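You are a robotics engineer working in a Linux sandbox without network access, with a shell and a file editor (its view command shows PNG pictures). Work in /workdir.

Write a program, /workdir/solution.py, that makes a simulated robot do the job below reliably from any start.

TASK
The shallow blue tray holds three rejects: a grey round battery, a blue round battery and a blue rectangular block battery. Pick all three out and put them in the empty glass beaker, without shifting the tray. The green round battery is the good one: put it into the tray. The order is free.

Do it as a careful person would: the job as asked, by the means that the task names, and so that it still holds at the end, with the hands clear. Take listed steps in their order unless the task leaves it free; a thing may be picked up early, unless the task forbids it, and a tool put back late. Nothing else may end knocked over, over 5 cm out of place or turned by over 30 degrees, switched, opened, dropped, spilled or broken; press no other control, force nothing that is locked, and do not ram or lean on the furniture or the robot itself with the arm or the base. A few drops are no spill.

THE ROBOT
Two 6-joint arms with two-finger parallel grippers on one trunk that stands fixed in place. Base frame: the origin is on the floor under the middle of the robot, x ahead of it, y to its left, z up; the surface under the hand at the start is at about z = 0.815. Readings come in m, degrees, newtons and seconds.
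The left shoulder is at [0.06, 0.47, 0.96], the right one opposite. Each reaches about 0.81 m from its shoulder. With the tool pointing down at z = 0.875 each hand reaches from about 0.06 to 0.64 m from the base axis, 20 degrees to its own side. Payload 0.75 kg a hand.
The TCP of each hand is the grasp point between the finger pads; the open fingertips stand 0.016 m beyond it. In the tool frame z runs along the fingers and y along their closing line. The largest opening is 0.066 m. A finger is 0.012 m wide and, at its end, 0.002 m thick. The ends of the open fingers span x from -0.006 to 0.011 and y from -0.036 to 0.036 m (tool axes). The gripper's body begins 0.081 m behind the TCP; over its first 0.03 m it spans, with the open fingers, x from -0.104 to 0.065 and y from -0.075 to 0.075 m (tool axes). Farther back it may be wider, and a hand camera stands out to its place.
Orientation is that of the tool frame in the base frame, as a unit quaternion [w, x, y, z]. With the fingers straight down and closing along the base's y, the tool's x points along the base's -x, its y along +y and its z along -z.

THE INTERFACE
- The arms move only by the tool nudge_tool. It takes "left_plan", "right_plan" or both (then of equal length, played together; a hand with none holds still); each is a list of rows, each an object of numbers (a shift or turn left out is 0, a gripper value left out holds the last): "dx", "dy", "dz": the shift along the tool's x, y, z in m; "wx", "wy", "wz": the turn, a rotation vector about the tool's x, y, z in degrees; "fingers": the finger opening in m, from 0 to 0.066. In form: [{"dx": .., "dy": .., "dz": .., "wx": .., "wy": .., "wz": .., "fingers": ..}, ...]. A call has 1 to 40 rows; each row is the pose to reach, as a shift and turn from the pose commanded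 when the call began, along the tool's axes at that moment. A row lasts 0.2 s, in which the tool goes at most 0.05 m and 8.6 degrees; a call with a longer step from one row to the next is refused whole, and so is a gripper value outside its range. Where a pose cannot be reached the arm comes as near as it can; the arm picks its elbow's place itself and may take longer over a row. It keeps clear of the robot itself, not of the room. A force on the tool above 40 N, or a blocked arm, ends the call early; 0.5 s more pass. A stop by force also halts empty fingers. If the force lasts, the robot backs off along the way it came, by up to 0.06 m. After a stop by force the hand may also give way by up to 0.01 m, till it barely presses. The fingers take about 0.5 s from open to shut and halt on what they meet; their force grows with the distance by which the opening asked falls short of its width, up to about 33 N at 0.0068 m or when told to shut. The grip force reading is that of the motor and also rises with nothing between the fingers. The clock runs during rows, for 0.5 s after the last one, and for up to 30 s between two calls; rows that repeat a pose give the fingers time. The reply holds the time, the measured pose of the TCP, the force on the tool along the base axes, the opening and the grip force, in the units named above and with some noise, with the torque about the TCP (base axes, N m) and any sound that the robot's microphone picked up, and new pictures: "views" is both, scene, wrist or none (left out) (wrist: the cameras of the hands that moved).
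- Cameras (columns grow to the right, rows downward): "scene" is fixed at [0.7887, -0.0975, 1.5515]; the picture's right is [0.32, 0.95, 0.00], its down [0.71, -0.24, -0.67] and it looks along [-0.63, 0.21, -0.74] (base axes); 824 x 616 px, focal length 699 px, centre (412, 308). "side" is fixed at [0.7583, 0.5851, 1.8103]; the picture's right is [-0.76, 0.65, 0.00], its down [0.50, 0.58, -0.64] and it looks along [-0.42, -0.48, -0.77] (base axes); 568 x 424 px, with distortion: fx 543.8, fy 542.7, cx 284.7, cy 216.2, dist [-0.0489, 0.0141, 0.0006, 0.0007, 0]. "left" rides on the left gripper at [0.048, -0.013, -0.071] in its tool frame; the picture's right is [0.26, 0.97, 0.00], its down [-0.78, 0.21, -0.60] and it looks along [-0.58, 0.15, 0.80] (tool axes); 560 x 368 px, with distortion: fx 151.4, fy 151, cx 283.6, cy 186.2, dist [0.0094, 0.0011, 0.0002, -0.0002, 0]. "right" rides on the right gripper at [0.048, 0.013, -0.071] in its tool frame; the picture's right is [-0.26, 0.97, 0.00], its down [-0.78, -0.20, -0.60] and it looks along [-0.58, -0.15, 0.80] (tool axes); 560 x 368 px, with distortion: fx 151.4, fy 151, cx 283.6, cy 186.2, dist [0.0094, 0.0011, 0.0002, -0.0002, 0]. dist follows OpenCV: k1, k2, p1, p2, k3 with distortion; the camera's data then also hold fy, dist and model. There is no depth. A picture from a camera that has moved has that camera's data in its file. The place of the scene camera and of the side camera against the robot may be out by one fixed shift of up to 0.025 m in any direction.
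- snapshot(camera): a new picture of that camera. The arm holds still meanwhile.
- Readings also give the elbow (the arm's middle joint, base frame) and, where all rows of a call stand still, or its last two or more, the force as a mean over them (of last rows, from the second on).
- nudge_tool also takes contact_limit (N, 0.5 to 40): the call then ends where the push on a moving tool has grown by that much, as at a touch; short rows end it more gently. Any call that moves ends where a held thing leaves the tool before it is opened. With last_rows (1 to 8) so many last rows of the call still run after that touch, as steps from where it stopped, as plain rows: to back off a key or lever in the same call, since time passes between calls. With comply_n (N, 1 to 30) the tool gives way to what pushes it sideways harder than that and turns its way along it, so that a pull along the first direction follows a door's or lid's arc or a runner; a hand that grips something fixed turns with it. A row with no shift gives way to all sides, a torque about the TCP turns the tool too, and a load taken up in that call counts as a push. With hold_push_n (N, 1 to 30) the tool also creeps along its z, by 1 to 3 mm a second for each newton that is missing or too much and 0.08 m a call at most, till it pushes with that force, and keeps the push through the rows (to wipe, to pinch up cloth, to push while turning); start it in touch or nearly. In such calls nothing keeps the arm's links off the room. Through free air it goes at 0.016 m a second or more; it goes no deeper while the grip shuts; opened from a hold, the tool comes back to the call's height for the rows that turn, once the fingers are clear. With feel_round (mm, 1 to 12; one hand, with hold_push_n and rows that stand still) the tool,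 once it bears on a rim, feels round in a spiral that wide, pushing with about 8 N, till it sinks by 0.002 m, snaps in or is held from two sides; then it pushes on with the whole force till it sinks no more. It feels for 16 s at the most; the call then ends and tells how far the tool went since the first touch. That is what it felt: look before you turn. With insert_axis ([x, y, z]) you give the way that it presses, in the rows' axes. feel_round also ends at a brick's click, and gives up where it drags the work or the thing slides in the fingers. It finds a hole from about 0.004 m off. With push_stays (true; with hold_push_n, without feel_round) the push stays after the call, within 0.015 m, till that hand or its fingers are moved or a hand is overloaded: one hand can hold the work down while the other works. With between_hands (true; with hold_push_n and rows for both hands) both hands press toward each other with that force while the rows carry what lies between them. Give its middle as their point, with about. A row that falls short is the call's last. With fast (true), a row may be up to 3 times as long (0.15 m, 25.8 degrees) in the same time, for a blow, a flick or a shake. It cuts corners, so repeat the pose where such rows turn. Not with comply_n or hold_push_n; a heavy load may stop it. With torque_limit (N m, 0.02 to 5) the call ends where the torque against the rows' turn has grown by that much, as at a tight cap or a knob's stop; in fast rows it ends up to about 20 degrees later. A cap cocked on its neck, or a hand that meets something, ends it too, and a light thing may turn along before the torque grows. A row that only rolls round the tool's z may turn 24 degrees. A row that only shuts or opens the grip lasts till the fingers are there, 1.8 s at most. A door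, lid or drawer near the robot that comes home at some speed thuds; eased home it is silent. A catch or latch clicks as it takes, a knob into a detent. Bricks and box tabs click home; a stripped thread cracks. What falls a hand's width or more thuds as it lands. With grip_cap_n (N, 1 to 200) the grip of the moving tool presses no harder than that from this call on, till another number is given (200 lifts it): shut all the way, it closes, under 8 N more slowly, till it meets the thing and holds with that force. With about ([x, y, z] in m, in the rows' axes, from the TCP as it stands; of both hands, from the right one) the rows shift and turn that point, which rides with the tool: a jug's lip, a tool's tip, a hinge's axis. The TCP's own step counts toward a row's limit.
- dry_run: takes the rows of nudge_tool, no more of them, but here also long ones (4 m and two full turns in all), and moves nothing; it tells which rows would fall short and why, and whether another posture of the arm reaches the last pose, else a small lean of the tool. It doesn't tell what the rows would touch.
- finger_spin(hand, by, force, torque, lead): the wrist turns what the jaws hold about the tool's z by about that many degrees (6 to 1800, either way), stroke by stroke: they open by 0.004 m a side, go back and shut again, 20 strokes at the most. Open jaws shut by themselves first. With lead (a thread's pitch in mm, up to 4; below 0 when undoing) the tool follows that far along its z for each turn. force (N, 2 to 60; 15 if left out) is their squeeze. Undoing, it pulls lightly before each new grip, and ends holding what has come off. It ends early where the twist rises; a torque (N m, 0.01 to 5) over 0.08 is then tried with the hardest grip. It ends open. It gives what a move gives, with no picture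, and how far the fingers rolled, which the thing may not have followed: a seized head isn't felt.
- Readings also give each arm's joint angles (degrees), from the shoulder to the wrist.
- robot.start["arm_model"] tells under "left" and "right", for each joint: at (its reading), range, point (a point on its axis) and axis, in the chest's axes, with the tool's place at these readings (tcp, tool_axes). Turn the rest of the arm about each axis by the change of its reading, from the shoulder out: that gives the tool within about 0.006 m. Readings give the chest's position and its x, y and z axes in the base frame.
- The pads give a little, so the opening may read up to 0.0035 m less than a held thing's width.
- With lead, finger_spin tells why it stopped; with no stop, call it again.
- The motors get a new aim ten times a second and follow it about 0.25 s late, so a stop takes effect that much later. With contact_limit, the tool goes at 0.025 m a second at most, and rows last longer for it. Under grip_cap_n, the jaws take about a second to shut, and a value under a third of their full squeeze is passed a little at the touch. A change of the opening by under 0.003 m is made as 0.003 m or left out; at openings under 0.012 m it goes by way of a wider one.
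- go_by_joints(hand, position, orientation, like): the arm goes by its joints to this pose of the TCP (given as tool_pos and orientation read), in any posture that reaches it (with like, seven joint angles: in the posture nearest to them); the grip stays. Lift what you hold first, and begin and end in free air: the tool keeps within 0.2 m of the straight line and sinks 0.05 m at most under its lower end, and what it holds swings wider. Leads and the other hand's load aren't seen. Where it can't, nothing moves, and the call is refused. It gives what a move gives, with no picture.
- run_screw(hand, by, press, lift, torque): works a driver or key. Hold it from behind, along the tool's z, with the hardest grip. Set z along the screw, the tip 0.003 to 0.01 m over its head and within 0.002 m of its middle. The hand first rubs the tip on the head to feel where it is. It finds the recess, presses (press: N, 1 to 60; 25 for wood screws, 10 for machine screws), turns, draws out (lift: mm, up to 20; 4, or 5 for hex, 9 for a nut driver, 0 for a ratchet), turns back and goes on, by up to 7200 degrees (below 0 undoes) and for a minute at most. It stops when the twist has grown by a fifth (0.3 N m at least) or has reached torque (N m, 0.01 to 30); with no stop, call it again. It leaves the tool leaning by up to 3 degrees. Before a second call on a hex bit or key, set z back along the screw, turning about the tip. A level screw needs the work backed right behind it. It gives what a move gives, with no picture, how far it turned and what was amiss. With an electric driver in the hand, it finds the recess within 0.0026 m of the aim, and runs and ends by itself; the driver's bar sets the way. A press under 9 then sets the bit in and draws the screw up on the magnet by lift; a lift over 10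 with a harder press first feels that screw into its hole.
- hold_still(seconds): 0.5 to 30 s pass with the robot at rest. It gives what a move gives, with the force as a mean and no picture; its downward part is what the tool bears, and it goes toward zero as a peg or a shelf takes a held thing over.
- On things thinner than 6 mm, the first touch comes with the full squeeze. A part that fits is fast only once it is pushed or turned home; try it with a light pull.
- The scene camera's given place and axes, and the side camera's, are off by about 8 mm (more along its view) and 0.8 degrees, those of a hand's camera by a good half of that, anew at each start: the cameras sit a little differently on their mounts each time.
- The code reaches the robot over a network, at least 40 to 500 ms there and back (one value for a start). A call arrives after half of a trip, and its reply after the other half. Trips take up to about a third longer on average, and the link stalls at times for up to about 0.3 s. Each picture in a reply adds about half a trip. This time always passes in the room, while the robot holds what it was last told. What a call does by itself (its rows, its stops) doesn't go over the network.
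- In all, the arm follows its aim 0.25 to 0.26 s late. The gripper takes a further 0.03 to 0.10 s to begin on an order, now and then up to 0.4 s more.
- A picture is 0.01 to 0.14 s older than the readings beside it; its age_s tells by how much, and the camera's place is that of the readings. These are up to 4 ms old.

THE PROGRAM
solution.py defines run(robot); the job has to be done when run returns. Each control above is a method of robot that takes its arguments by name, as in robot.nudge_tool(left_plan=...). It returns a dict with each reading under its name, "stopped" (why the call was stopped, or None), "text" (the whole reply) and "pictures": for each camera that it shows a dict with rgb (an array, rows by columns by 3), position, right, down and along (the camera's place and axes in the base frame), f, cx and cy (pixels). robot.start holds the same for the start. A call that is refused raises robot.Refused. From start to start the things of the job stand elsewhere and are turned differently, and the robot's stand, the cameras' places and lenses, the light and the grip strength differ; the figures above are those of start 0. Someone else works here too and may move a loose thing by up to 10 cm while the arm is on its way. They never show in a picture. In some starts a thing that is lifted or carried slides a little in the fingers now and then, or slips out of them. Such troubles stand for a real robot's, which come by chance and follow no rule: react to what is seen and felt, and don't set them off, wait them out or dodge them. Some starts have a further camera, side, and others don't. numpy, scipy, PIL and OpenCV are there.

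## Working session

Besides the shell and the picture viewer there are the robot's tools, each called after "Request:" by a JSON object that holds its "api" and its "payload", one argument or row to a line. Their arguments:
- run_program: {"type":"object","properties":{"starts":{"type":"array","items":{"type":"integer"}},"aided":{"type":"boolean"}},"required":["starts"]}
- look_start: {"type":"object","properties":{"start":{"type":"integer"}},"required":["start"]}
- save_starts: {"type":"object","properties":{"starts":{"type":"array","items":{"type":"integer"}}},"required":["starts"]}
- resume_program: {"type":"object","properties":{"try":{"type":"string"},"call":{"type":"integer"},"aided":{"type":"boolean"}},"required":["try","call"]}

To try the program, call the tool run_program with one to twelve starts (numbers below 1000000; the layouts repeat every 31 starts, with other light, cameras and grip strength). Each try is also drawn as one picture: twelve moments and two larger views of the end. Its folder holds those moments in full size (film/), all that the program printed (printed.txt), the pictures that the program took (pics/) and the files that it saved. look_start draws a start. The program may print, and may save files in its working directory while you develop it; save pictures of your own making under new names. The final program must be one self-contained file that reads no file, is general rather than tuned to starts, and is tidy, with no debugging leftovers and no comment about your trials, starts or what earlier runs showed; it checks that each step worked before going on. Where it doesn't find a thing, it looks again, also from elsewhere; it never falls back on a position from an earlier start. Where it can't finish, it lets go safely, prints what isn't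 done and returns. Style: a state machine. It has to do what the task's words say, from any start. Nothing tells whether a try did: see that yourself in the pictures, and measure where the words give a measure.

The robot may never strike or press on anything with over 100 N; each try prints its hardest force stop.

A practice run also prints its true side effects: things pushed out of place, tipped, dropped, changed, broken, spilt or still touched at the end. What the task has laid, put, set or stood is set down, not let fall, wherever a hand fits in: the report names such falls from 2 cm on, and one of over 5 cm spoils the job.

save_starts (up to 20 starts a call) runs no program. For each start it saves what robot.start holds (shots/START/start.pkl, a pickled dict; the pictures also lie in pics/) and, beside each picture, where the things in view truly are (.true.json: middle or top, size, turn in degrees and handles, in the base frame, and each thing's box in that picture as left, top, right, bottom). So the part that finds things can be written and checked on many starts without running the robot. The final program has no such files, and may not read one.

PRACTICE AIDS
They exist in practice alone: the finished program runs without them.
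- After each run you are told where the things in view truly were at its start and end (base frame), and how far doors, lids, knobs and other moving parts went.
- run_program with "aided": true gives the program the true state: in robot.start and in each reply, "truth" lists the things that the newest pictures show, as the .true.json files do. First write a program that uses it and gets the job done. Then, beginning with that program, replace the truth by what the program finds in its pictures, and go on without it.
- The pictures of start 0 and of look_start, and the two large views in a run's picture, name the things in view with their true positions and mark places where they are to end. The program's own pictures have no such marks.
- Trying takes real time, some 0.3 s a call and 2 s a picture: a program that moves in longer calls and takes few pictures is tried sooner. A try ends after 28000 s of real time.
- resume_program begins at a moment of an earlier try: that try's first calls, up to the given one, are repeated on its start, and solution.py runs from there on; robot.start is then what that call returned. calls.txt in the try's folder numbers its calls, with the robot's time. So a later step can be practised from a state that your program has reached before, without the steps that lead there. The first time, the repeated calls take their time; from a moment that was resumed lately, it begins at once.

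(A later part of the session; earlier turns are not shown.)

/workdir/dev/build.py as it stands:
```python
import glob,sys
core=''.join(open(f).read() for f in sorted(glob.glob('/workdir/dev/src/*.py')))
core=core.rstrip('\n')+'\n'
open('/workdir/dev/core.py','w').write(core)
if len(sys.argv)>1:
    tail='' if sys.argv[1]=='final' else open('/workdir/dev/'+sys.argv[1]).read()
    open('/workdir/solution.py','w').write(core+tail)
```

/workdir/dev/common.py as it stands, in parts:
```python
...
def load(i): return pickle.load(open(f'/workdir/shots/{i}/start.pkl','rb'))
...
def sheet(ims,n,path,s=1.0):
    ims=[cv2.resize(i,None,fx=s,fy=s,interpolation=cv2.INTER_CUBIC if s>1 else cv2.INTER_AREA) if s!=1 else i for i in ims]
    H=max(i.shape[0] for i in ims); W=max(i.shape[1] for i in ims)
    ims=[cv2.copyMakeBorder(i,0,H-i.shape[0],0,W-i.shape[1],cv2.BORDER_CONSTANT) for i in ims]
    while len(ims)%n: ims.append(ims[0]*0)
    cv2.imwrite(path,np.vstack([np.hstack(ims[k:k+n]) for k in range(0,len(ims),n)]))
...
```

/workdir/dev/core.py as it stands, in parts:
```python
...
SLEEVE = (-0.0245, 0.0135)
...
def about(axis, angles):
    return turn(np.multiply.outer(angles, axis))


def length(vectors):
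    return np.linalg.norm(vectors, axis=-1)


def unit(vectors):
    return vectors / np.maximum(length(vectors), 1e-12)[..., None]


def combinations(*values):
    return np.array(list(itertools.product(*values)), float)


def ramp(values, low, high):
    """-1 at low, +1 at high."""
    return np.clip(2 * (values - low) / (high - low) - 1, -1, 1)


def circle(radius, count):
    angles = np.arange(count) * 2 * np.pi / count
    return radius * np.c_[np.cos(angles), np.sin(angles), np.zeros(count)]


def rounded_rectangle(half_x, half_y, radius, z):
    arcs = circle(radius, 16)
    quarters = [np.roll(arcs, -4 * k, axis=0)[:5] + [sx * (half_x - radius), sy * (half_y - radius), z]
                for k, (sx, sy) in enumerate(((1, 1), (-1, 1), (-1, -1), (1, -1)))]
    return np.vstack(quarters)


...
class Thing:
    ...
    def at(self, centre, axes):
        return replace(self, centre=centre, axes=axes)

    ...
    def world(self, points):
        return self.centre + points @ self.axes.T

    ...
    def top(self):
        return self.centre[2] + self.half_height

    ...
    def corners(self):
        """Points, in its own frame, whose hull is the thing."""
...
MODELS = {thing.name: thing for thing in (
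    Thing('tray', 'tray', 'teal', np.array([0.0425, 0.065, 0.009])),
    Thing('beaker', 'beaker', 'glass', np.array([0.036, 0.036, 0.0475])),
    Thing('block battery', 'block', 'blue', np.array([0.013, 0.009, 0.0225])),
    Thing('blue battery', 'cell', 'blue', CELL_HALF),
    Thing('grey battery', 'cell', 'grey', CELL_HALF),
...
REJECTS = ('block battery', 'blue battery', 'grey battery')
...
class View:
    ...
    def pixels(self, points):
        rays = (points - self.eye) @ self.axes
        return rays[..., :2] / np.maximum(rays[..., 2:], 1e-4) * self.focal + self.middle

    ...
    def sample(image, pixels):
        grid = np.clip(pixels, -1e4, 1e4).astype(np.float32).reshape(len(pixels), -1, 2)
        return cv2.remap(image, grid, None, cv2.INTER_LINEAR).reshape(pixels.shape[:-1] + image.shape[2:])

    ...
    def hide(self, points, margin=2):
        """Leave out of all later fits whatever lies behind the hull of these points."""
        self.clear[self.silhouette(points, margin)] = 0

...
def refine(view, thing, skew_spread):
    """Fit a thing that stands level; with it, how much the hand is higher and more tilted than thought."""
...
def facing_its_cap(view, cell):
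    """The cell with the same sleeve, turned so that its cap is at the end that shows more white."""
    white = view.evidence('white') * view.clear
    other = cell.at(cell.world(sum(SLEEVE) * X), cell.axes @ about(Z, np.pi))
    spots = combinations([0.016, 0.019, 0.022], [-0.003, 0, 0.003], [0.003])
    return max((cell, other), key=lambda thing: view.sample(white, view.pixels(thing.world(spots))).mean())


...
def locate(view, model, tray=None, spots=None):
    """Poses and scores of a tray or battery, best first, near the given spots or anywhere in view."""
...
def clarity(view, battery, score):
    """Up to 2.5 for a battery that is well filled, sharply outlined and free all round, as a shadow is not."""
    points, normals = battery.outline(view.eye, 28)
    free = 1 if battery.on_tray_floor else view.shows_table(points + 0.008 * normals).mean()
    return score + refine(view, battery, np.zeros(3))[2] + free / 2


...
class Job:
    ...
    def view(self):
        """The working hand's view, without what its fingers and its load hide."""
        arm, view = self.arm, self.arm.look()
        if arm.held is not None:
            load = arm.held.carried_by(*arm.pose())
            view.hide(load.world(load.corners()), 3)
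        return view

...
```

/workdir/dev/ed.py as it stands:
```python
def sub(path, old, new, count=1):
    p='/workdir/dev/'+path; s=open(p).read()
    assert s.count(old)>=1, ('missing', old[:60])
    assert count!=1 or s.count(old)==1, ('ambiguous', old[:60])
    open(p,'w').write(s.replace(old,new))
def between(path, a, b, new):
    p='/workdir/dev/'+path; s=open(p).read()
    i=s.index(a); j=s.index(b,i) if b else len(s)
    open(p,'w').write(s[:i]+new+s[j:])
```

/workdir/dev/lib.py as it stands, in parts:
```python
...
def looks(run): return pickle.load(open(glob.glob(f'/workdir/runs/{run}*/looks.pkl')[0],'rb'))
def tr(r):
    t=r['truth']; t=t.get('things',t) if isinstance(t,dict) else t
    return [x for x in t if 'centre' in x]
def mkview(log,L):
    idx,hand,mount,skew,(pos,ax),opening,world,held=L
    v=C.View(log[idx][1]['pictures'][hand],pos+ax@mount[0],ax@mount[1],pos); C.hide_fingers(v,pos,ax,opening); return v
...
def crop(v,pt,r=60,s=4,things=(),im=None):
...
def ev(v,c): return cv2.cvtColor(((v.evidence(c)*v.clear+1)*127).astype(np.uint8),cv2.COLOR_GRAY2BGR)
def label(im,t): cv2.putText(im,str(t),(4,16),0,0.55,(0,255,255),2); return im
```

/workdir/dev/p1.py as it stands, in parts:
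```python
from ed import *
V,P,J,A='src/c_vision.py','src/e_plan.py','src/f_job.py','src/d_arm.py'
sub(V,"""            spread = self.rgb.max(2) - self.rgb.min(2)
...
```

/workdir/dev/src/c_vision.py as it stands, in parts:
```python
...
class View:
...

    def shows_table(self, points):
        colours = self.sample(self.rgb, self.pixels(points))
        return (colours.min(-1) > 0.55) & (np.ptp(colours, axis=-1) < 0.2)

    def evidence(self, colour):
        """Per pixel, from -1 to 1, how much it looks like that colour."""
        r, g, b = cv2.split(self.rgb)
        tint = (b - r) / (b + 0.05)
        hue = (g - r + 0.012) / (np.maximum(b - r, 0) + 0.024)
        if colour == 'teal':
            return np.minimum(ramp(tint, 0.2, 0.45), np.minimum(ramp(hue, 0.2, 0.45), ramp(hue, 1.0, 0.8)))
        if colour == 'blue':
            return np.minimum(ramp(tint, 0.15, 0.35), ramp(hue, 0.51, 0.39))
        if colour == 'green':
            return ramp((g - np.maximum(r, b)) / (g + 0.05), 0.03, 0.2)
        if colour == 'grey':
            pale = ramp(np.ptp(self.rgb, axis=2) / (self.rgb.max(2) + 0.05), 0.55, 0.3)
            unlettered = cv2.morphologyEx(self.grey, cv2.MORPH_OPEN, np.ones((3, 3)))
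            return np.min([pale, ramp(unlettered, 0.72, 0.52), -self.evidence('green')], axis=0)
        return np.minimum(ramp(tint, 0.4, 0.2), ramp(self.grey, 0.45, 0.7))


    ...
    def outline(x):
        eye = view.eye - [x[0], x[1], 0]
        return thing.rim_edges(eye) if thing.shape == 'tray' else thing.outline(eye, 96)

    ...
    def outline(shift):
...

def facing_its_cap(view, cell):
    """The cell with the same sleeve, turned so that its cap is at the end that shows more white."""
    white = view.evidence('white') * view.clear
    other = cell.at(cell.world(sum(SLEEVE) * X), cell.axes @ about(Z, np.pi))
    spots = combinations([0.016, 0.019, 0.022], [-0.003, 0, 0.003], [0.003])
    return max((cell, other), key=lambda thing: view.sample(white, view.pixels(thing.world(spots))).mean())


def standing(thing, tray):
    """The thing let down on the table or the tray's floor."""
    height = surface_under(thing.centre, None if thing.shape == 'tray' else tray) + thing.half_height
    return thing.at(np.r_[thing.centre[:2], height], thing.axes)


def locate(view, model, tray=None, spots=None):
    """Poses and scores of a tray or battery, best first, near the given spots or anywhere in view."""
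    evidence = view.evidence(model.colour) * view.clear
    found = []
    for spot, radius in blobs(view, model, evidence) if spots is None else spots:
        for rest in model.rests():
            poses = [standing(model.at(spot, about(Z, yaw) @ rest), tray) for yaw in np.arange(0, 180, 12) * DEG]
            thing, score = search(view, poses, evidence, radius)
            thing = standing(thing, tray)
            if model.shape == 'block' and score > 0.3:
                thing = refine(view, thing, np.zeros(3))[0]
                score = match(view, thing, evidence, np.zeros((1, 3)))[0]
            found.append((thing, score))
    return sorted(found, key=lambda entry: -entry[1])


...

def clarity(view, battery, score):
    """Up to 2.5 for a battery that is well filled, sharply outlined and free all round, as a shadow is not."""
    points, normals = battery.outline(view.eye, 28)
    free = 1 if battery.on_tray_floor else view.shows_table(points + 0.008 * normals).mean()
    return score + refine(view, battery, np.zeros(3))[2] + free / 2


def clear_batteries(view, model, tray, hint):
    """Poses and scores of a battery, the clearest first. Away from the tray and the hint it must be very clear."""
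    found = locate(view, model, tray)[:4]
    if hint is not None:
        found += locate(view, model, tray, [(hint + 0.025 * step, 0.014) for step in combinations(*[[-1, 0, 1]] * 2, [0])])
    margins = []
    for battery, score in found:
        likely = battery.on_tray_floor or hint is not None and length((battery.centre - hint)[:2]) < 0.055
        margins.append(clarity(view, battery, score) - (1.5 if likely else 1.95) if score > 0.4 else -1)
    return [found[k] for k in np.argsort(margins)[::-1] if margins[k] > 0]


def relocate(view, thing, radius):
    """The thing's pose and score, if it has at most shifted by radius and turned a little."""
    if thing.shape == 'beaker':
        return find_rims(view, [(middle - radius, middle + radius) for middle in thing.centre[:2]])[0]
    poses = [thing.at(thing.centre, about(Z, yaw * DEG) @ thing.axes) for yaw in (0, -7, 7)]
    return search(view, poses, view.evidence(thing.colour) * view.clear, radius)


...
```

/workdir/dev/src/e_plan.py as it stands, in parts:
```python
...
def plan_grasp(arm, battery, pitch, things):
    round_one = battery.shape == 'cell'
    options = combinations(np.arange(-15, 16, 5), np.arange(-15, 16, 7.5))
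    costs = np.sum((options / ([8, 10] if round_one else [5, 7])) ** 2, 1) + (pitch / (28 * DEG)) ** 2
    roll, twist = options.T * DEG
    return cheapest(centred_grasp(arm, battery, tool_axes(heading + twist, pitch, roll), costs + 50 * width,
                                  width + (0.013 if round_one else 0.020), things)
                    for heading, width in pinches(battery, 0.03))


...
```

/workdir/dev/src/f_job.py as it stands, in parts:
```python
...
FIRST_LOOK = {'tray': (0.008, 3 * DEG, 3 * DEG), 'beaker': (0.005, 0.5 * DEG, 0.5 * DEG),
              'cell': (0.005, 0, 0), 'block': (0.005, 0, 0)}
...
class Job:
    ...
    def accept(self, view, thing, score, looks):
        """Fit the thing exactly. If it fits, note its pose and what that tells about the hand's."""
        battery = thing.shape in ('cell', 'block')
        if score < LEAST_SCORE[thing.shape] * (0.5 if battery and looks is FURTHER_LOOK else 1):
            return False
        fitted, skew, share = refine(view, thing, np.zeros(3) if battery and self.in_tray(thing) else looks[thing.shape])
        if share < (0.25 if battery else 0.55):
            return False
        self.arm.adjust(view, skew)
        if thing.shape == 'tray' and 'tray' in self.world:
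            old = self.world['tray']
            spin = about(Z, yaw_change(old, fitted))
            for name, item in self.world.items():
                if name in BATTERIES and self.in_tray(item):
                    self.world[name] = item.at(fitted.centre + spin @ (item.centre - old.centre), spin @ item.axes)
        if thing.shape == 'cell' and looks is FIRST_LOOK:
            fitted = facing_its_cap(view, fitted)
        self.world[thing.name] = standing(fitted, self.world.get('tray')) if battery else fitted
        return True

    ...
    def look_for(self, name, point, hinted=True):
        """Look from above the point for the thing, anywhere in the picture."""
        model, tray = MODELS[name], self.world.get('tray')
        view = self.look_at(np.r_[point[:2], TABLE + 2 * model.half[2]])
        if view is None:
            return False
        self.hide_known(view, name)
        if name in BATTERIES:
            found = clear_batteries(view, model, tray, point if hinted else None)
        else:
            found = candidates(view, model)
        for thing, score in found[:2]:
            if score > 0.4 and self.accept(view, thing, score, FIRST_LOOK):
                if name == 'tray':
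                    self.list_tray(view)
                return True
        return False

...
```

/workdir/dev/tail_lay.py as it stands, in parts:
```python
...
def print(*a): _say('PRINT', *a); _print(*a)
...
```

```bash
cd /workdir/dev; cat > t6.py <<'EOF'
from lib import *
import re
true={'019_start1':(.298,.027),'019_start3':(.331,-.154),'019_start5':(.38,.107),'019_start8':(.314,.293),'019_start10':(.386,-.273),'019_start16':(.333,-.015),'017_start18':(.474,-.226),'018_start35':(.482,-.238)}
ims=[]; M=C.MODELS['grey battery']
for run,p in true.items():
    log=pickle.load(open(f'/workdir/runs/{run}/log.pkl','rb')); LL=pickle.load(open(f'/workdir/runs/{run}/looks.pkl','rb')); p=np.r_[p,.822]
    LL=LL[-8:] if run[:3]=='019' else [L for L in LL if L[0] in ((111,) if run[:3]=='017' else (167,))]
    row=[]; n=0
    for L in LL:
        v=mkview(log,L); W=L[6]; tray=C.MODELS['tray'].at(*W['tray'])
        for k in W:
            if k not in('tray',M.name): t=C.MODELS[k].at(*W[k]); v.hide(t.world(t.corners()),0)
        ang=np.degrees(np.arccos(-C.unit(p-v.eye)[2]))
        t,s=C.locate(v,M,tray,[(p,0.022)])[0]; vis=v.sample(v.clear,v.pixels(t.centre[None]))[0]
        fl=[(C.clarity(v,a,b),b,a) for a,b in C.locate(v,M,tray)[:4] if C.length(a.centre-p)>0.04 and b>0.4]
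        bl=[1 for a,b in C.locate(v,M,tray)[:4] if C.length(a.centre-t.centre)<0.01]
        f=max(fl,key=lambda e:e[0],default=(0,0,None))
        row.append(f"{ang:.0f}:{s:.2f}/{C.clarity(v,t,s):.2f}{'b' if bl else ''}|{f[0]:.2f}" if ang<50 and vis else f'-|{f[0]:.2f}')
        if ang<40 and vis and n<2: n+=1; ims+=[label(crop(v,t.centre,25,3,[(t,(0,0,255))]),f'{s:.2f} {C.clarity(v,t,s):.2f}'),crop(v,t.centre,25,3,im=ev(v,'grey'))]
        if f[0]>1.85: ims+=[label(crop(v,f[2].centre,25,3,[(f[2],(255,0,255))]),f'F {f[1]:.2f} {f[0]:.2f}'),crop(v,f[2].centre,25,3,im=ev(v,'grey'))]
    print(run,'  '.join(row))
sheet(ims,10,'../out/a.jpg')
EOF
python t6.py
```

```text
019_start1 6:0.63/1.58b|1.85  35:0.66/1.95b|1.70  -|1.82  -|1.71  23:0.66/1.69b|1.79  24:0.80/1.95b|1.88  42:0.29/1.34|1.85  -|1.69
019_start3 4:0.74/2.00b|1.91  -|1.54  42:0.83/1.74|1.71  -|1.47  -|1.58  25:0.72/1.86b|1.73  12:0.78/1.84b|1.92  41:0.71/2.01b|1.34
019_start5 5:0.83/1.88b|1.71  25:0.90/2.36b|1.76  40:0.75/1.69|1.40  -|1.54  30:0.69/1.78b|1.32  13:0.79/1.80b|1.73  -|1.75  -|1.72
019_start8 5:0.82/2.15b|1.20  -|1.61  -|1.60  47:0.48/1.72b|1.55  24:0.30/0.86|1.33  -|1.51  -|1.87  -|1.20
019_start10 5:0.77/1.97b|1.39  -|1.69  -|1.54  -|1.71  -|1.77  -|1.73  18:0.72/1.83b|1.43  32:0.75/1.89b|1.65
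019_start16 4:0.88/2.17b|1.67  40:0.56/1.75b|0.00  -|1.48  -|1.57  48:0.37/1.20|1.62  30:0.59/1.60b|1.59  21:0.81/1.94b|1.47  44:0.37/1.18b|1.31
017_start18 5:0.56/1.91b|1.67Traceback (most recent call last):
  File "/workdir/dev/t6.py", line 10, in <module>
    v=mkview(log,L); W=L[6]; tray=C.MODELS['tray'].at(*W['tray'])
                                                       ~^^^^^^^^
KeyError: 'tray'
```

View /workdir/out/a.jpg

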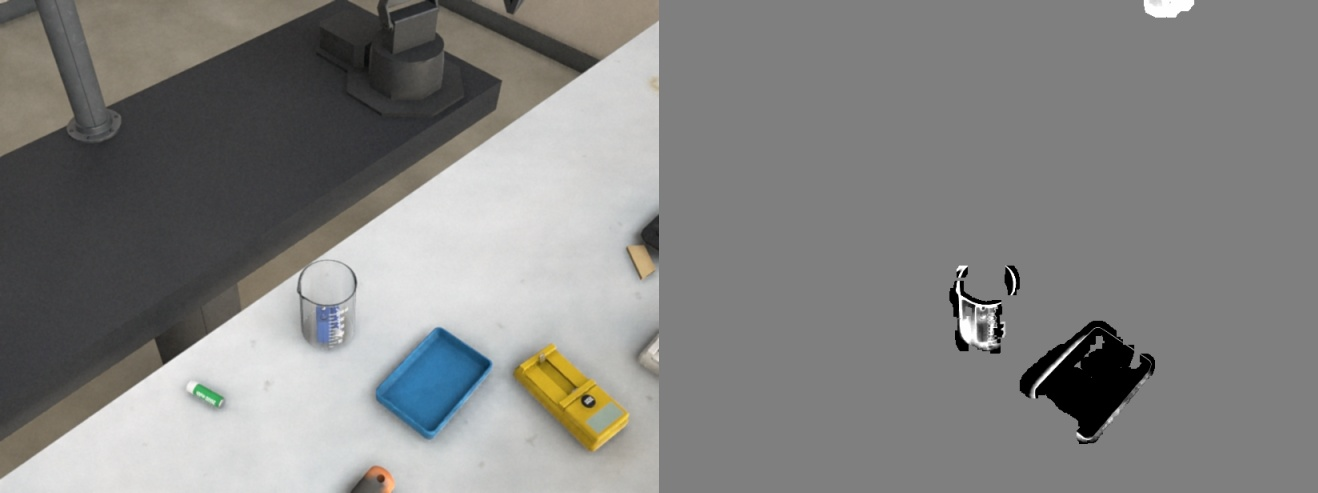

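```bash
cd /workdir/dev; sed -i "s/tray=C.MODELS\['tray'\].at(\*W\['tray'\])/tray=C.MODELS['tray'].at(*W['tray']) if 'tray' in W else None/" t6.py; python t6.py | tail -1
```

```text
018_start35 35:0.63/1.88b|1.54
```

View /workdir/out/a.jpg

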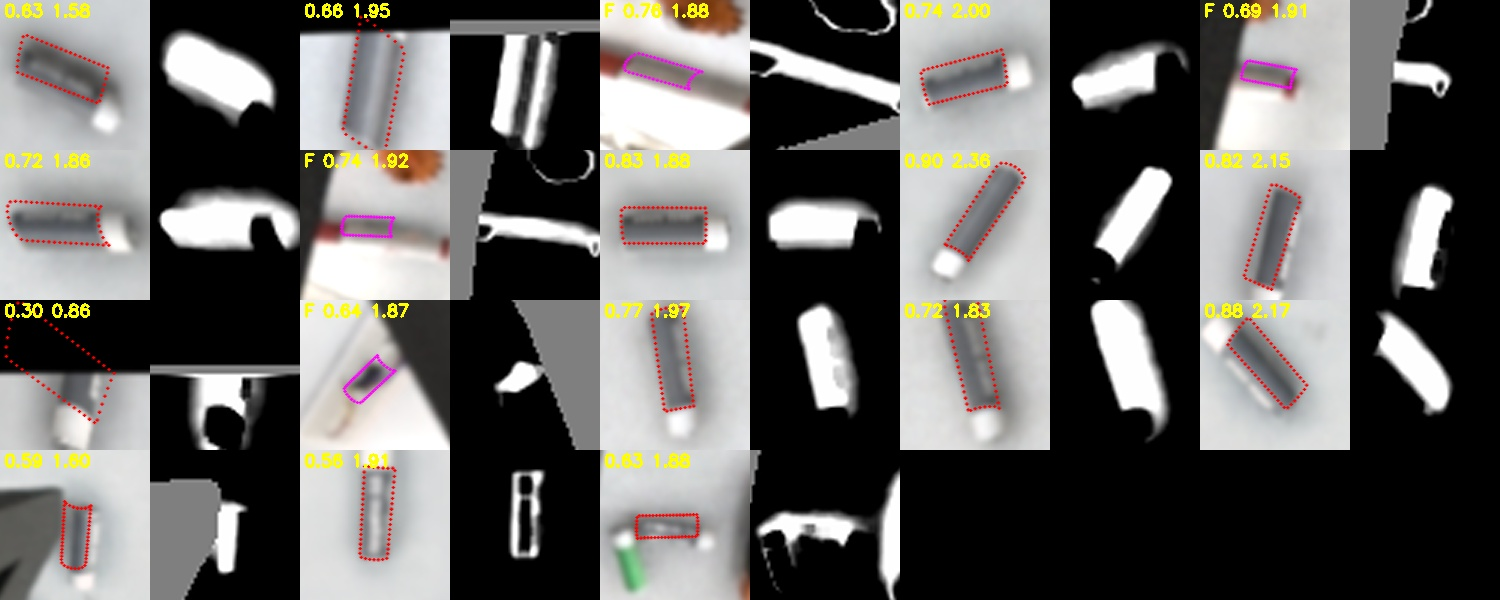

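```bash
cd /workdir/dev; cat > t7.py <<'EOF'
from lib import *
true={'019_start1':(.298,.027),'019_start3':(.331,-.154),'019_start5':(.38,.107),'019_start8':(.314,.293),'019_start10':(.386,-.273),'019_start16':(.333,-.015),'017_start18':(.474,-.226),'018_start35':(.482,-.238)}
M=C.MODELS['grey battery']
def feats(v,t):
    t=C.facing_its_cap(v,C.refine(v,t,np.zeros(3))[0])
    g=lambda P: v.sample(v.grey,v.pixels(t.world(np.array(P))))
    cap=g(C.combinations([0.017,0.02,0.023],[-0.003,0,0.003],[0.002])).max()
    side=g([[0.02,0.012,-.005],[0.02,-0.012,-.005],[0.031,0,-.005]]).max()
    ring=np.vstack([C.rounded_rectangle(0.025+m,0.007+m,m,-0.007) for m in (0.012,0.022)]); ring=np.vstack([ring,(ring+np.roll(ring,1,0))/2])
    c=v.sample(v.rgb,v.pixels(t.world(ring))); lv=np.median(c)
    free=np.mean((c.min(1)>0.65)&(np.abs(c-lv).max(1)<0.14))
    return cap-side,free
T=[];F=[]
for run,p in true.items():
    log=pickle.load(open(f'/workdir/runs/{run}/log.pkl','rb')); LL=pickle.load(open(f'/workdir/runs/{run}/looks.pkl','rb')); p=np.r_[p,.822]
    LL=LL[-8:] if run[:3]=='019' else [L for L in LL if L[0] in ((111,) if run[:3]=='017' else (167,170,190))]
    for L in LL:
        v=mkview(log,L); W=L[6]; tray=C.MODELS['tray'].at(*W['tray']) if 'tray' in W else None
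        for k in W:
            if k not in('tray',M.name): t=C.MODELS[k].at(*W[k]); v.hide(t.world(t.corners()),0)
        for a,b in C.locate(v,M,tray):
            ang=np.degrees(np.arccos(-C.unit(a.centre-v.eye)[2]))
            if b<0.4 or ang>50 or a.on_tray_floor: continue
            (T if C.length(a.centre-p)<0.03 else F).append((round(float(b),2),*np.round(feats(v,a),2).tolist(),round(ang),run[-2:]))
print('true',sorted(T,key=lambda e:e[1]))
print(len(F),'by cap',sorted(F,key=lambda e:-e[1])[:10]); print('by free',sorted(F,key=lambda e:-e[2])[:10])
EOF
python t7.py
```

```text
true [(0.63, -0.19, 0.38, 34, '35'), (0.57, -0.14, 0.74, 40, '16'), (0.66, -0.13, 0.62, 36, 't1'), (0.66, -0.13, 0.62, 36, 't1'), (0.42, -0.12, 0.64, 22, 't3'), (0.6, -0.1, 0.68, 28, '16'), (0.79, -0.09, 0.95, 13, 't5'), (0.88, -0.09, 0.98, 6, '16'), (0.82, -0.08, 0.91, 5, 't5'), (0.77, -0.07, 0.95, 12, 't3'), (0.63, -0.06, 0.91, 3, 't1'), (0.82, -0.06, 0.92, 23, 't1'), (0.8, -0.06, 0.57, 22, '16'), (0.56, -0.03, 0.92, 9, '18'), (0.74, -0.01, 0.84, 26, 't3'), (0.69, 0.01, 0.94, 30, 't5'), (0.7, 0.03, 0.99, 42, 't3'), (0.43, 0.12, 0.95, 49, '16'), (0.72, 0.21, 0.99, 19, '10'), (0.81, 0.25, 1.0, 7, 't8'), (0.77, 0.29, 0.99, 5, '10'), (0.48, 0.33, 0.94, 48, 't8'), (0.91, 0.4, 0.99, 25, 't5'), (0.73, 0.4, 1.0, 32, '10'), (0.45, 0.4, 1.0, 31, '10'), (0.65, 0.41, 0.99, 26, 't1'), (0.78, 0.41, 1.0, 5, 't3')]
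115 by cap [(0.49, 0.06, 0.0, 37, 't1'), (0.55, 0.02, 0.36, 9, 't3'), (0.6, -0.0, 0.02, 48, 't3'), (0.57, -0.01, 0.78, 41, 't1'), (0.43, -0.01, 0.34, 26, 't8'), (0.45, -0.01, 0.84, 7, '10'), (0.54, -0.01, 0.32, 6, '10'), (0.51, -0.01, 0.49, 40, '16'), (0.59, -0.01, 0.62, 33, '16'), (0.55, -0.02, 0.16, 11, 't8')]
by free [(0.45, -0.01, 0.84, 7, '10'), (0.55, -0.05, 0.82, 8, 't5'), (0.41, -0.08, 0.82, 24, 't8'), (0.53, -0.08, 0.81, 42, '10'), (0.57, -0.01, 0.78, 41, 't1'), (0.61, -0.1, 0.74, 35, 't3'), (0.55, -0.09, 0.74, 30, 't8'), (0.58, -0.17, 0.71, 45, 't3'), (0.58, -0.07, 0.71, 29, '16'), (0.41, -0.05, 0.71, 29, '35')]
```

```bash
cd /workdir/dev; cat > t8.py <<'EOF'
from lib import *
import os
from multiprocessing import Pool
runs=sorted(os.path.basename(os.path.dirname(p)) for p in glob.glob('/workdir/runs/01[1-9]*/looks.pkl'))
def new(view,cell):
    other=cell.at(cell.world(sum(C.SLEEVE)*C.X),cell.axes@C.about(C.Z,np.pi))
    spots=C.combinations([0.016,0.019,0.022],[-0.003,0,0.003],[0.003])
    w=np.where(view.clear>0,view.rgb.min(2),0.7).astype(np.float32)
    s=[view.sample(w,view.pixels(t.world(spots))).mean() for t in (cell,other)]
    return (cell,other)[int(s[1]>s[0])],abs(s[0]-s[1])
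def one(run):
    log=pickle.load(open(f'/workdir/runs/{run}/log.pkl','rb')); LL=pickle.load(open(f'/workdir/runs/{run}/looks.pkl','rb')); out=[]
    for L in LL:
        idx,hand,mount,skew,(pos,ax),opening,world,held=L
        if hand not in (log[idx][1].get('pictures') or {}) or 'truth' not in log[idx][1] or held or pos[2]<0.88: continue
        v=None
        for n in world:
            if 'battery' not in n or 'block' in n: continue
            t=C.MODELS[n].at(*world[n])
            if C.length((t.centre-pos)[:2])>0.12: continue
            T=[x for x in tr(log[idx][1]) if x['name'].startswith('rech') and C.length((x['centre']-t.centre)[:2])<0.02]
            if len(T)!=1: continue
            v=v or mkview(log,L)
            f,s=C.locate(v,C.MODELS[n],C.MODELS['tray'].at(*world['tray']) if 'tray' in world else None,[(t.centre,0.016)])[0]
            if s<0.5: continue
            f=C.refine(v,f,np.zeros(3))[0]
            yaw=[T[0][k] for k in T[0] if 'turn' in k or 'yaw' in k][0]; d=np.array([np.cos(yaw*C.DEG),np.sin(yaw*C.DEG),0])
            if abs(f.axes[:,0]@d)<0.9: continue
            b,m=new(v,f)
            out.append((n[:4],bool(t.on_tray_floor),bool(C.facing_its_cap(v,f).axes[:,0]@d>0),bool(b.axes[:,0]@d>0),float(m),run,idx))
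    return out
with Pool(2) as p: R=sum(p.map(one,runs),[])
for n in('gree','grey','blue'):
    for it in (True,False):
        S=[r for r in R if r[0]==n and r[1]==it]
        if S: print(n,'tray' if it else 'table',len(S),'old',sum(r[2] for r in S),'new',sum(r[3] for r in S),'margin',np.round(np.percentile([r[4] for r in S],[0,10,50])*100),[r[4:] for r in S if not r[3]][:4])
EOF
python t8.py
```

```text
gree table 45 old 25 new 38 margin [ 2.  3. 18.] [(0.059269726276397705, '011_start2', 103), (0.07044106721878052, '013_start2', 100), (0.13798344135284424, '016_start26', 90), (0.02684241533279419, '016_start26', 92)]
grey tray 237 old 232 new 232 margin [ 1. 57. 76.] [(0.17098470032215118, '013_start12', 14), (0.014907807111740112, '013_start9', 15), (0.6551077365875244, '016_start13', 16), (0.11509948968887329, '017_start22', 15)]
grey table 1 old 0 new 1 margin [15. 15. 15.] []
blue tray 176 old 172 new 176 margin [ 0. 55. 73.] []
```

```bash
cd /workdir/dev; python - <<'EOF'
s=open('t8.py').read()
s=s.replace("s=[view.sample(w,view.pixels(t.world(spots))).mean() for t in (cell,other)]","""sides=C.combinations([0.016,0.019,0.022],[-0.011,0.011],[-0.003])
    s=[view.sample(w,view.pixels(t.world(spots))).mean()-(0 if cell.on_tray_floor else view.sample(w,view.pixels(t.world(sides))).mean()) for t in (cell,other)]""")
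s=s.replace("float(m),run,idx))","float(m),run,idx,label(crop(v,f.centre,40,2,[(f,(0,0,255))]),f'{m:.2f}')))").replace("r[4:] for","r[4:7] for")
s+="\nsheet([r[7] for r in R if not r[3]]+[r[7] for r in R if r[3] and not r[1] and r[4]<0.12],8,'../out/a.jpg')\n"
open('t8.py','w').write(s)
EOF
python t8.py
```

```text
gree table 45 old 25 new 45 margin [ 8. 19. 33.] []
grey tray 237 old 232 new 232 margin [ 1. 57. 76.] [(0.17098470032215118, '013_start12', 14), (0.014907807111740112, '013_start9', 15), (0.6551077365875244, '016_start13', 16), (0.11509948968887329, '017_start22', 15)]
grey table 1 old 0 new 1 margin [32. 32. 32.] []
blue tray 176 old 172 new 176 margin [ 0. 55. 73.] []
```

View /workdir/out/a.jpg

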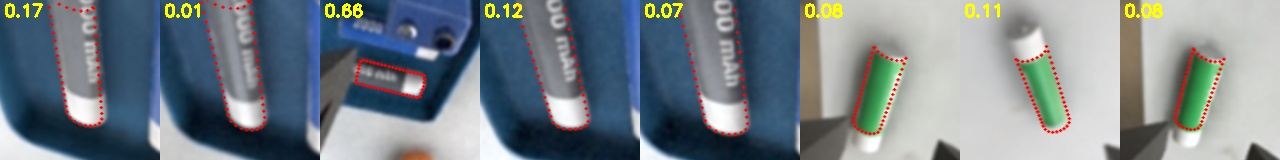

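```bash
cd /workdir/dev; cat > p2.py <<'EOF'
from ed import *
V,P,J,A='src/c_vision.py','src/e_plan.py','src/f_job.py','src/d_arm.py'
between(V,"def facing_its_cap(","def standing(",'''def cap_contrast(view, cell):
    """How much whiter the cell's cap is than the table beside it, or than the tray."""
    white = np.where(view.clear > 0, view.rgb.min(2), np.float32(0.7))
    cap, beside = (view.sample(white, view.pixels(cell.world(combinations([0.016, 0.019, 0.022], ys, [z])))).mean()
                   for ys, z in (([-0.003, 0, 0.003], 0.003), ([-0.011, 0.011], -0.003)))
    return cap - (0.4 if cell.on_tray_floor else beside)


def facing_its_cap(view, cell):
    """The cell with the same sleeve, turned so that its cap is at the whiter end."""
    other = cell.at(cell.world(sum(SLEEVE) * X), cell.axes @ about(Z, np.pi))
    return max((cell, other), key=lambda each: cap_contrast(view, each))


''')
sub(V,"""            if model.shape == 'block' and score > 0.3:
""","""            if model.shape == 'cell':
                thing = facing_its_cap(view, thing)
            elif model.shape == 'block' and score > 0.3:
""")
sub(J,"""        if thing.shape == 'cell' and looks is FIRST_LOOK:
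            fitted = facing_its_cap(view, fitted)
""","")
sub(V,"""        if colour == 'grey':
            pale = ramp(np.ptp(self.rgb, axis=2) / (self.rgb.max(2) + 0.05), 0.55, 0.3)
            unlettered = cv2.morphologyEx(self.grey, cv2.MORPH_OPEN, np.ones((3, 3)))
            return np.min([pale, ramp(unlettered, 0.72, 0.52), -self.evidence('green')], axis=0)
        return np.minimum(ramp(tint, 0.4, 0.2), ramp(self.grey, 0.45, 0.7))
""","""        pale = ramp(np.ptp(self.rgb, axis=2) / (self.rgb.max(2) + 0.05), 0.55, 0.3)
        unlettered = cv2.morphologyEx(self.grey, cv2.MORPH_OPEN, np.ones((3, 3)))
        return np.min([pale, ramp(unlettered, 0.75, 0.55), -self.evidence('green')], axis=0)
""")
EOF
python p2.py; python build.py; python - <<'EOF'
s=open('t7.py').read()
a=s.index("    t=C.facing"); b=s.index("    ring=")
s=s[:a]+"    cap=C.cap_contrast(v,t); side=0\n"+s[b:]
open('t7.py','w').write(s)
EOF
python t7.py; sed -i 's/^            f=C.refine(v,f,np.zeros(3))\[0\]$//' t8.py; python t8.py
```

```text
true [(0.72, -0.14, 0.62, 36, 't1'), (0.84, -0.12, 0.52, 22, '16'), (0.76, -0.1, 0.91, 21, 't1'), (0.72, -0.09, 1.0, 12, 't5'), (0.86, -0.09, 0.98, 6, '16'), (0.73, -0.07, 0.96, 9, 't3'), (0.78, -0.07, 0.99, 7, 't8'), (0.43, -0.05, 0.65, 24, 't3'), (0.61, -0.05, 0.74, 28, '16'), (0.57, -0.04, 0.9, 2, 't1'), (0.42, 0.0, 0.91, 32, '10'), (0.77, 0.01, 1.0, 5, 't5'), (0.76, 0.01, 1.0, 5, '10'), (0.62, 0.01, 0.44, 34, '35'), (0.43, 0.1, 1.0, 41, '16'), (0.64, 0.2, 0.56, 40, '16'), (0.69, 0.21, 1.0, 30, 't5'), (0.72, 0.22, 1.0, 7, '18'), (0.73, 0.25, 0.9, 26, 't3'), (0.77, 0.29, 1.0, 6, 't3'), (0.51, 0.29, 0.95, 47, 't8'), (0.69, 0.29, 1.0, 18, '10'), (0.65, 0.36, 0.99, 42, 't3'), (0.85, 0.37, 0.99, 25, 't5'), (0.72, 0.38, 0.99, 33, '10'), (0.46, 0.41, 0.89, 49, '16')]
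124 by cap [(0.66, 0.25, 0.0, 32, 't5'), (0.42, 0.21, 0.0, 31, 't1'), (0.49, 0.21, 0.0, 37, 't1'), (0.51, 0.21, 0.62, 17, 't5'), (0.49, 0.21, 0.21, 44, '16'), (0.46, 0.2, 0.65, 29, 't3'), (0.43, 0.2, 0.44, 46, '16'), (0.72, 0.19, 0.57, 25, 't5'), (0.7, 0.17, 0.65, 24, 't8'), (0.6, 0.14, 0.62, 29, 't5')]
by free [(0.51, 0.01, 0.95, 6, '10'), (0.55, 0.11, 0.84, 42, 't1'), (0.44, 0.0, 0.84, 26, 't8'), (0.42, -0.1, 0.81, 43, 't8'), (0.4, -0.22, 0.81, 9, '16'), (0.57, -0.14, 0.78, 42, '10'), (0.67, -0.0, 0.76, 35, 't3'), (0.57, -0.21, 0.75, 22, '35'), (0.61, 0.01, 0.74, 30, 't8'), (0.71, -0.0, 0.7, 10, 't3')]
gree table 45 old 44 new 44 margin [ 4. 10. 31.] [(0.03907966613769531, '016_start30', 87)]
grey tray 242 old 241 new 241 margin [ 9. 58. 82.] [(0.6001975536346436, '016_start13', 16)]
grey table 1 old 1 new 1 margin [29. 29. 29.] []
blue tray 176 old 176 new 176 margin [ 1. 63. 82.] []
```

```bash
cd /workdir/dev; python - <<'EOF'
s=open('t7.py').read()
s=s.replace("T=[];F=[]","T=[];F=[];ims=[]")
s=s.replace("            (T if C.length","""            if C.length(a.centre-p)<0.03 and ang<30:
                im=crop(v,a.centre,30,4,[(a,(0,0,255))]); u0=v.pixels(a.centre[None])[0].round()
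                for u in v.pixels(a.world(C.combinations([0.016,0.019,0.022],[-0.011,-0.003,0.003,0.011],[0.003]))): cv2.circle(im,tuple(((u-u0+30)*4).astype(int).tolist()),1,(255,0,0),-1)
                ims.append(label(im,f'{C.cap_contrast(v,a):.2f}'))
            (T if C.length""")
s+="\nsheet(ims,6,'../out/a.jpg')\n"
open('t7.py','w').write(s)
EOF
python t7.py >/dev/null
```

```text
(no output)
```

View /workdir/out/a.jpg

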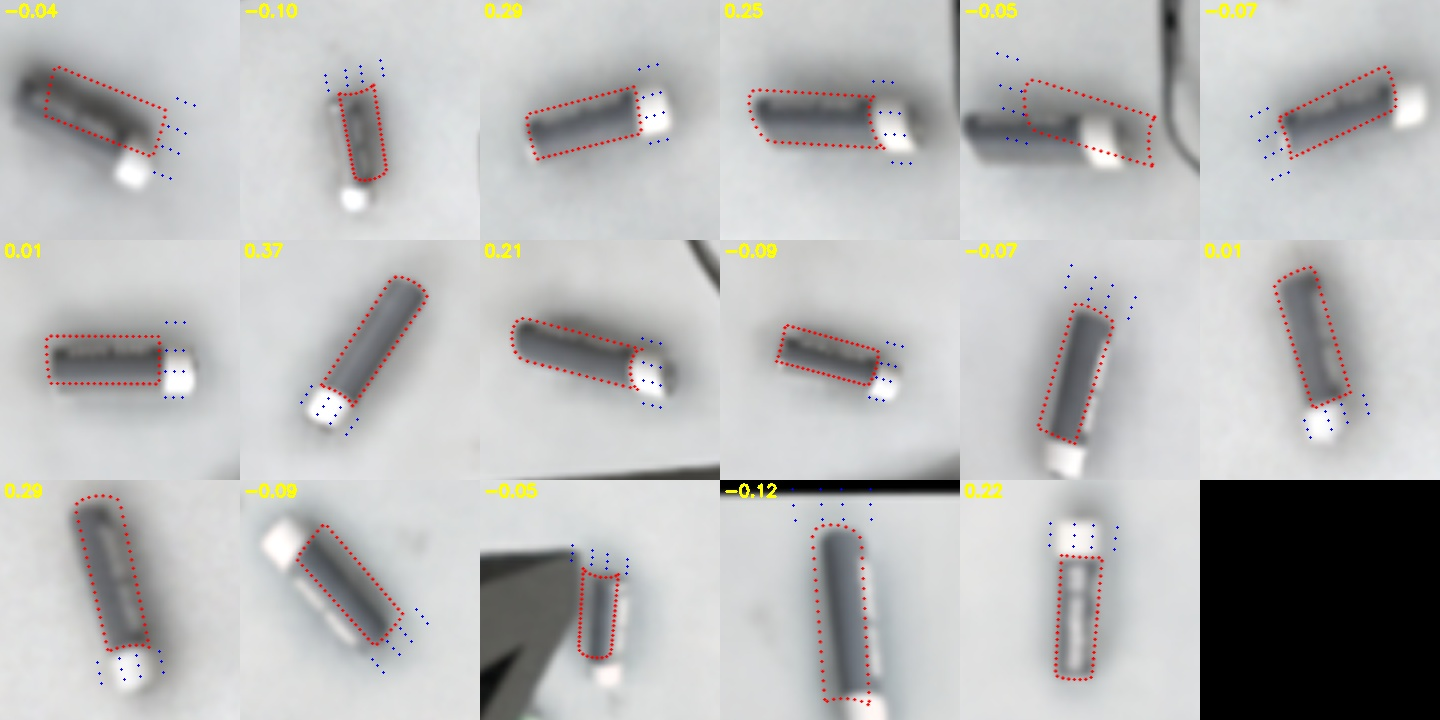

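```bash
cd /workdir/dev; cat > p3.py <<'EOF'
from ed import *
V='src/c_vision.py'
between(V,"def cap_contrast(","def facing_its_cap(",'''def cap_contrast(view, cell):
    """How much whiter the cell's cap is than the tray, or than the table on either side of it."""
    white = np.where(view.clear > 0, view.rgb.min(2), np.float32(0.7))
    lines = combinations(np.arange(-0.015, 0.016, 0.003), [0.017, 0.0195, 0.022], [0.003])[:, [1, 0, 2]]
    profile = view.sample(white, view.pixels(cell.world(lines))).reshape(-1, 3).mean(1)
    if cell.on_tray_floor:
        return profile[4:7].mean() - 0.4
    return np.max(profile[3:-3] - np.maximum(profile[:-6], profile[6:]))


''')
EOF
python p3.py; python build.py; python t7.py; python t8.py
```

```text
true [(0.43, -0.08, 0.64, 22, 't3'), (0.42, -0.07, 0.91, 32, '10'), (0.57, -0.04, 0.9, 2, 't1'), (0.76, -0.03, 1.0, 23, 't1'), (0.72, 0.0, 0.22, 36, 't1'), (0.61, 0.05, 0.88, 30, '16'), (0.84, 0.15, 0.75, 20, '16'), (0.73, 0.16, 1.0, 11, 't3'), (0.69, 0.2, 1.0, 18, '10'), (0.62, 0.2, 0.44, 34, '35'), (0.72, 0.22, 1.0, 7, '18'), (0.69, 0.26, 1.0, 30, 't5'), (0.76, 0.27, 1.0, 5, '10'), (0.86, 0.27, 0.99, 6, '16'), (0.64, 0.27, 0.56, 40, '16'), (0.46, 0.29, 0.89, 49, '16'), (0.73, 0.31, 0.9, 26, 't3'), (0.65, 0.31, 0.99, 42, 't3'), (0.72, 0.31, 1.0, 12, 't5'), (0.78, 0.31, 1.0, 5, 't8'), (0.51, 0.31, 0.95, 47, 't8'), (0.43, 0.31, 1.0, 41, '16'), (0.77, 0.38, 1.0, 6, 't3'), (0.77, 0.38, 1.0, 5, 't5'), (0.85, 0.44, 0.99, 25, 't5'), (0.72, 0.45, 0.99, 33, '10')]
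124 by cap [(0.66, 0.32, 0.0, 32, 't5'), (0.49, 0.23, 0.21, 44, '16'), (0.67, 0.21, 0.0, 33, '10'), (0.42, 0.15, 0.0, 31, 't1'), (0.7, 0.14, 0.0, 17, '16'), (0.69, 0.12, 0.0, 26, '16'), (0.46, 0.1, 0.06, 31, 't5'), (0.43, 0.1, 0.44, 46, '16'), (0.59, 0.09, 0.56, 46, 't1'), (0.5, 0.09, 0.42, 40, '16')]
by free [(0.44, -0.06, 0.82, 24, 't8'), (0.57, -0.11, 0.82, 41, '10'), (0.42, -0.05, 0.81, 43, 't8'), (0.51, -0.01, 0.8, 6, '10'), (0.55, 0.02, 0.78, 40, 't1'), (0.57, 0.03, 0.75, 22, '35'), (0.67, -0.06, 0.74, 35, 't3'), (0.61, -0.05, 0.74, 30, 't8'), (0.4, 0.0, 0.72, 11, '16'), (0.71, -0.07, 0.7, 10, 't3')]
gree table 45 old 45 new 44 margin [ 4. 10. 31.] [(0.03907966613769531, '016_start30', 87)]
grey tray 242 old 241 new 241 margin [ 9. 58. 82.] [(0.6001975536346436, '016_start13', 16)]
grey table 1 old 1 new 1 margin [29. 29. 29.] []
blue tray 176 old 176 new 176 margin [ 1. 63. 82.] []
```

```bash
cd /workdir/dev; cat > p4.py <<'EOF'
from ed import *
V,P,J,A='src/c_vision.py','src/e_plan.py','src/f_job.py','src/d_arm.py'
between(V,"    def shows_table(","    def evidence(",'''    def shows_table(self, points):
        """For each of a group of points close together, whether it shows the plain table top."""
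        colours = self.sample(self.rgb, self.pixels(points))
        level = np.median(colours, axis=(-2, -1), keepdims=True)
        return (colours.min(-1) > 0.65) & (np.abs(colours - level).max(-1) < 0.14)

''')
between(V,"def clarity(","def relocate(",'''def clarity(view, battery, score):
    """Up to 2.6 for a battery that is well filled, lies free and shows its cap, as a shadow does not."""
    points, normals = battery.outline(view.eye, 28)
    around = np.vstack([points + gap * normals for gap in (0.012, 0.022)])
    free = 1 if battery.on_tray_floor else view.shows_table(around).mean()
    cap = cap_contrast(view, battery) if battery.shape == 'cell' else 0.2
    return score + free + 2 * np.clip(cap, -0.1, 0.3)


def clear_batteries(view, model, tray, hint):
    """Poses and scores of a battery, the clearest first. Less will do for a reject that lies at the hint."""
    found = locate(view, model, tray)[:6]
    if hint is not None:
        steps = combinations([-1, 0, 1], [-1, 0, 1], [0])
        found += locate(view, model, tray, [(hint + 0.025 * step, 0.014) for step in steps])
    margins = []
    for battery, score in found:
        likely = hint is not None and model.name in REJECTS and length((battery.centre - hint)[:2]) < 0.055
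        margins.append(clarity(view, battery, score) - (1.25 if likely else 1.65))
    return [found[k] for k in np.argsort(margins)[::-1] if margins[k] > 0]


''')
sub(P,"width + (0.013 if round_one else 0.020), things)","width + (0.013 if round_one and battery.on_tray_floor else 0.020), things)")
sub(J,"""        for thing, score in found[:2]:
            if score > 0.4 and self.accept(view, thing, score, FIRST_LOOK):
""","""        for thing, score in [entry for entry in found if entry[1] > 0.4][:2]:
            if self.accept(view, thing, score, FIRST_LOOK):
""")
EOF
python p4.py; python build.py; python t6.py; cat > t9.py <<'EOF'
from lib import *
import os
from multiprocessing import Pool
runs=sorted(os.path.basename(os.path.dirname(p)) for p in glob.glob('/workdir/runs/01[1-9]*/looks.pkl'))
def one(run):
    log=pickle.load(open(f'/workdir/runs/{run}/log.pkl','rb')); LL=pickle.load(open(f'/workdir/runs/{run}/looks.pkl','rb'))
    out=[]; seen=[]
    for L in LL:
        idx,hand,mount,skew,(pos,ax),opening,world,held=L
        if hand not in (log[idx][1].get('pictures') or {}) or 'truth' not in log[idx][1]: continue
        if opening<0.06 or pos[2]<0.96 or held or 'tray' not in world or 'beaker' not in world: continue
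        T=tr(log[idx][1]); bats=[np.array(x['centre']) for x in T if x['name'].startswith(('rech','block'))]
        key=np.r_[pos,np.sum(bats,0) if bats else np.zeros(3)]
        if any(np.abs(key-k).max()<0.04 for k in seen): continue
        seen.append(key)
        v=mkview(log,L); tray=C.MODELS['tray'].at(*world['tray']); b=C.MODELS['beaker'].at(*world['beaker']); v.hide(b.world(b.corners()),0)
        for name in C.BATTERIES:
            for t,s in [e for e in C.clear_batteries(v,C.MODELS[name],tray,None) if e[1]>0.4 and not e[0].on_tray_floor][:1]:
                d=min([C.length((t.centre-b)[:2]) for b in bats]+[1])
                out.append((name,float(s),float(C.clarity(v,t,s)),d,crop(v,t.centre,25,3,[(t,(0,0,255))]),t.centre))
    return out
with Pool(2) as p: res=sum(p.map(one,runs),[])
ims=[]
for name in C.BATTERIES:
    S=[r for r in res if r[0]==name]; print(name,len(S),'far from any battery',sum(r[3]>0.04 for r in S))
    S=sorted([r for r in S if r[3]>0.04 or name!=C.GOOD],key=lambda r:-r[2])
    for r in S[:40]: ims.append(label(r[4],f'{name[:4]} {r[1]:.2f} {r[2]:.2f}'))
    while len(ims)%10: ims.append(ims[0]*0)
sheet(ims,10,'../out/a.jpg')
EOF
python t9.py
```

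```text
019_start1 6:0.56/1.36b|1.34  35:0.72/1.36b|0.92  -|1.28  -|1.00  23:0.65/2.10|1.10  24:0.73/1.92b|1.05  42:0.35/0.90b|1.10  -|1.14
019_start3 4:0.74/2.27b|1.11  -|0.90  42:0.77/2.33|1.27  -|1.15  -|1.14  25:0.71/2.17b|0.82  12:0.74/2.31b|0.94  41:0.65/2.16b|1.06
019_start5 5:0.78/2.33b|0.95  25:0.85/2.44b|1.30  40:0.68/1.90|0.91  46:0.29/0.84|1.10  30:0.67/2.18b|1.07  13:0.72/2.29b|0.86  -|1.26  -|1.03
019_start8 5:0.79/2.19b|1.03  -|1.12  -|1.13  47:0.51/1.90b|1.29  24:0.31/0.41|1.22  -|1.13  -|1.19  -|0.73
019_start10 5:0.76/2.29b|0.83  -|1.38  -|1.30  -|1.14  -|1.19  -|1.31  18:0.70/2.00b|0.96  32:0.73/2.27b|1.10
019_start16 4:0.86/2.35b|0.87  40:0.63/1.98b|0.24  -|1.24  -|1.04  48:0.41/1.74|1.21  30:0.62/1.25b|0.55  21:0.84/1.92b|1.10  44:0.42/1.95b|0.86
017_start18 5:0.68/2.01b|2.24
018_start35 35:0.61/1.70b|1.14
block battery 0 far from any battery 0
blue battery 0 far from any battery 0
grey battery 21 far from any battery 0
green battery 119 far from any battery 6
```

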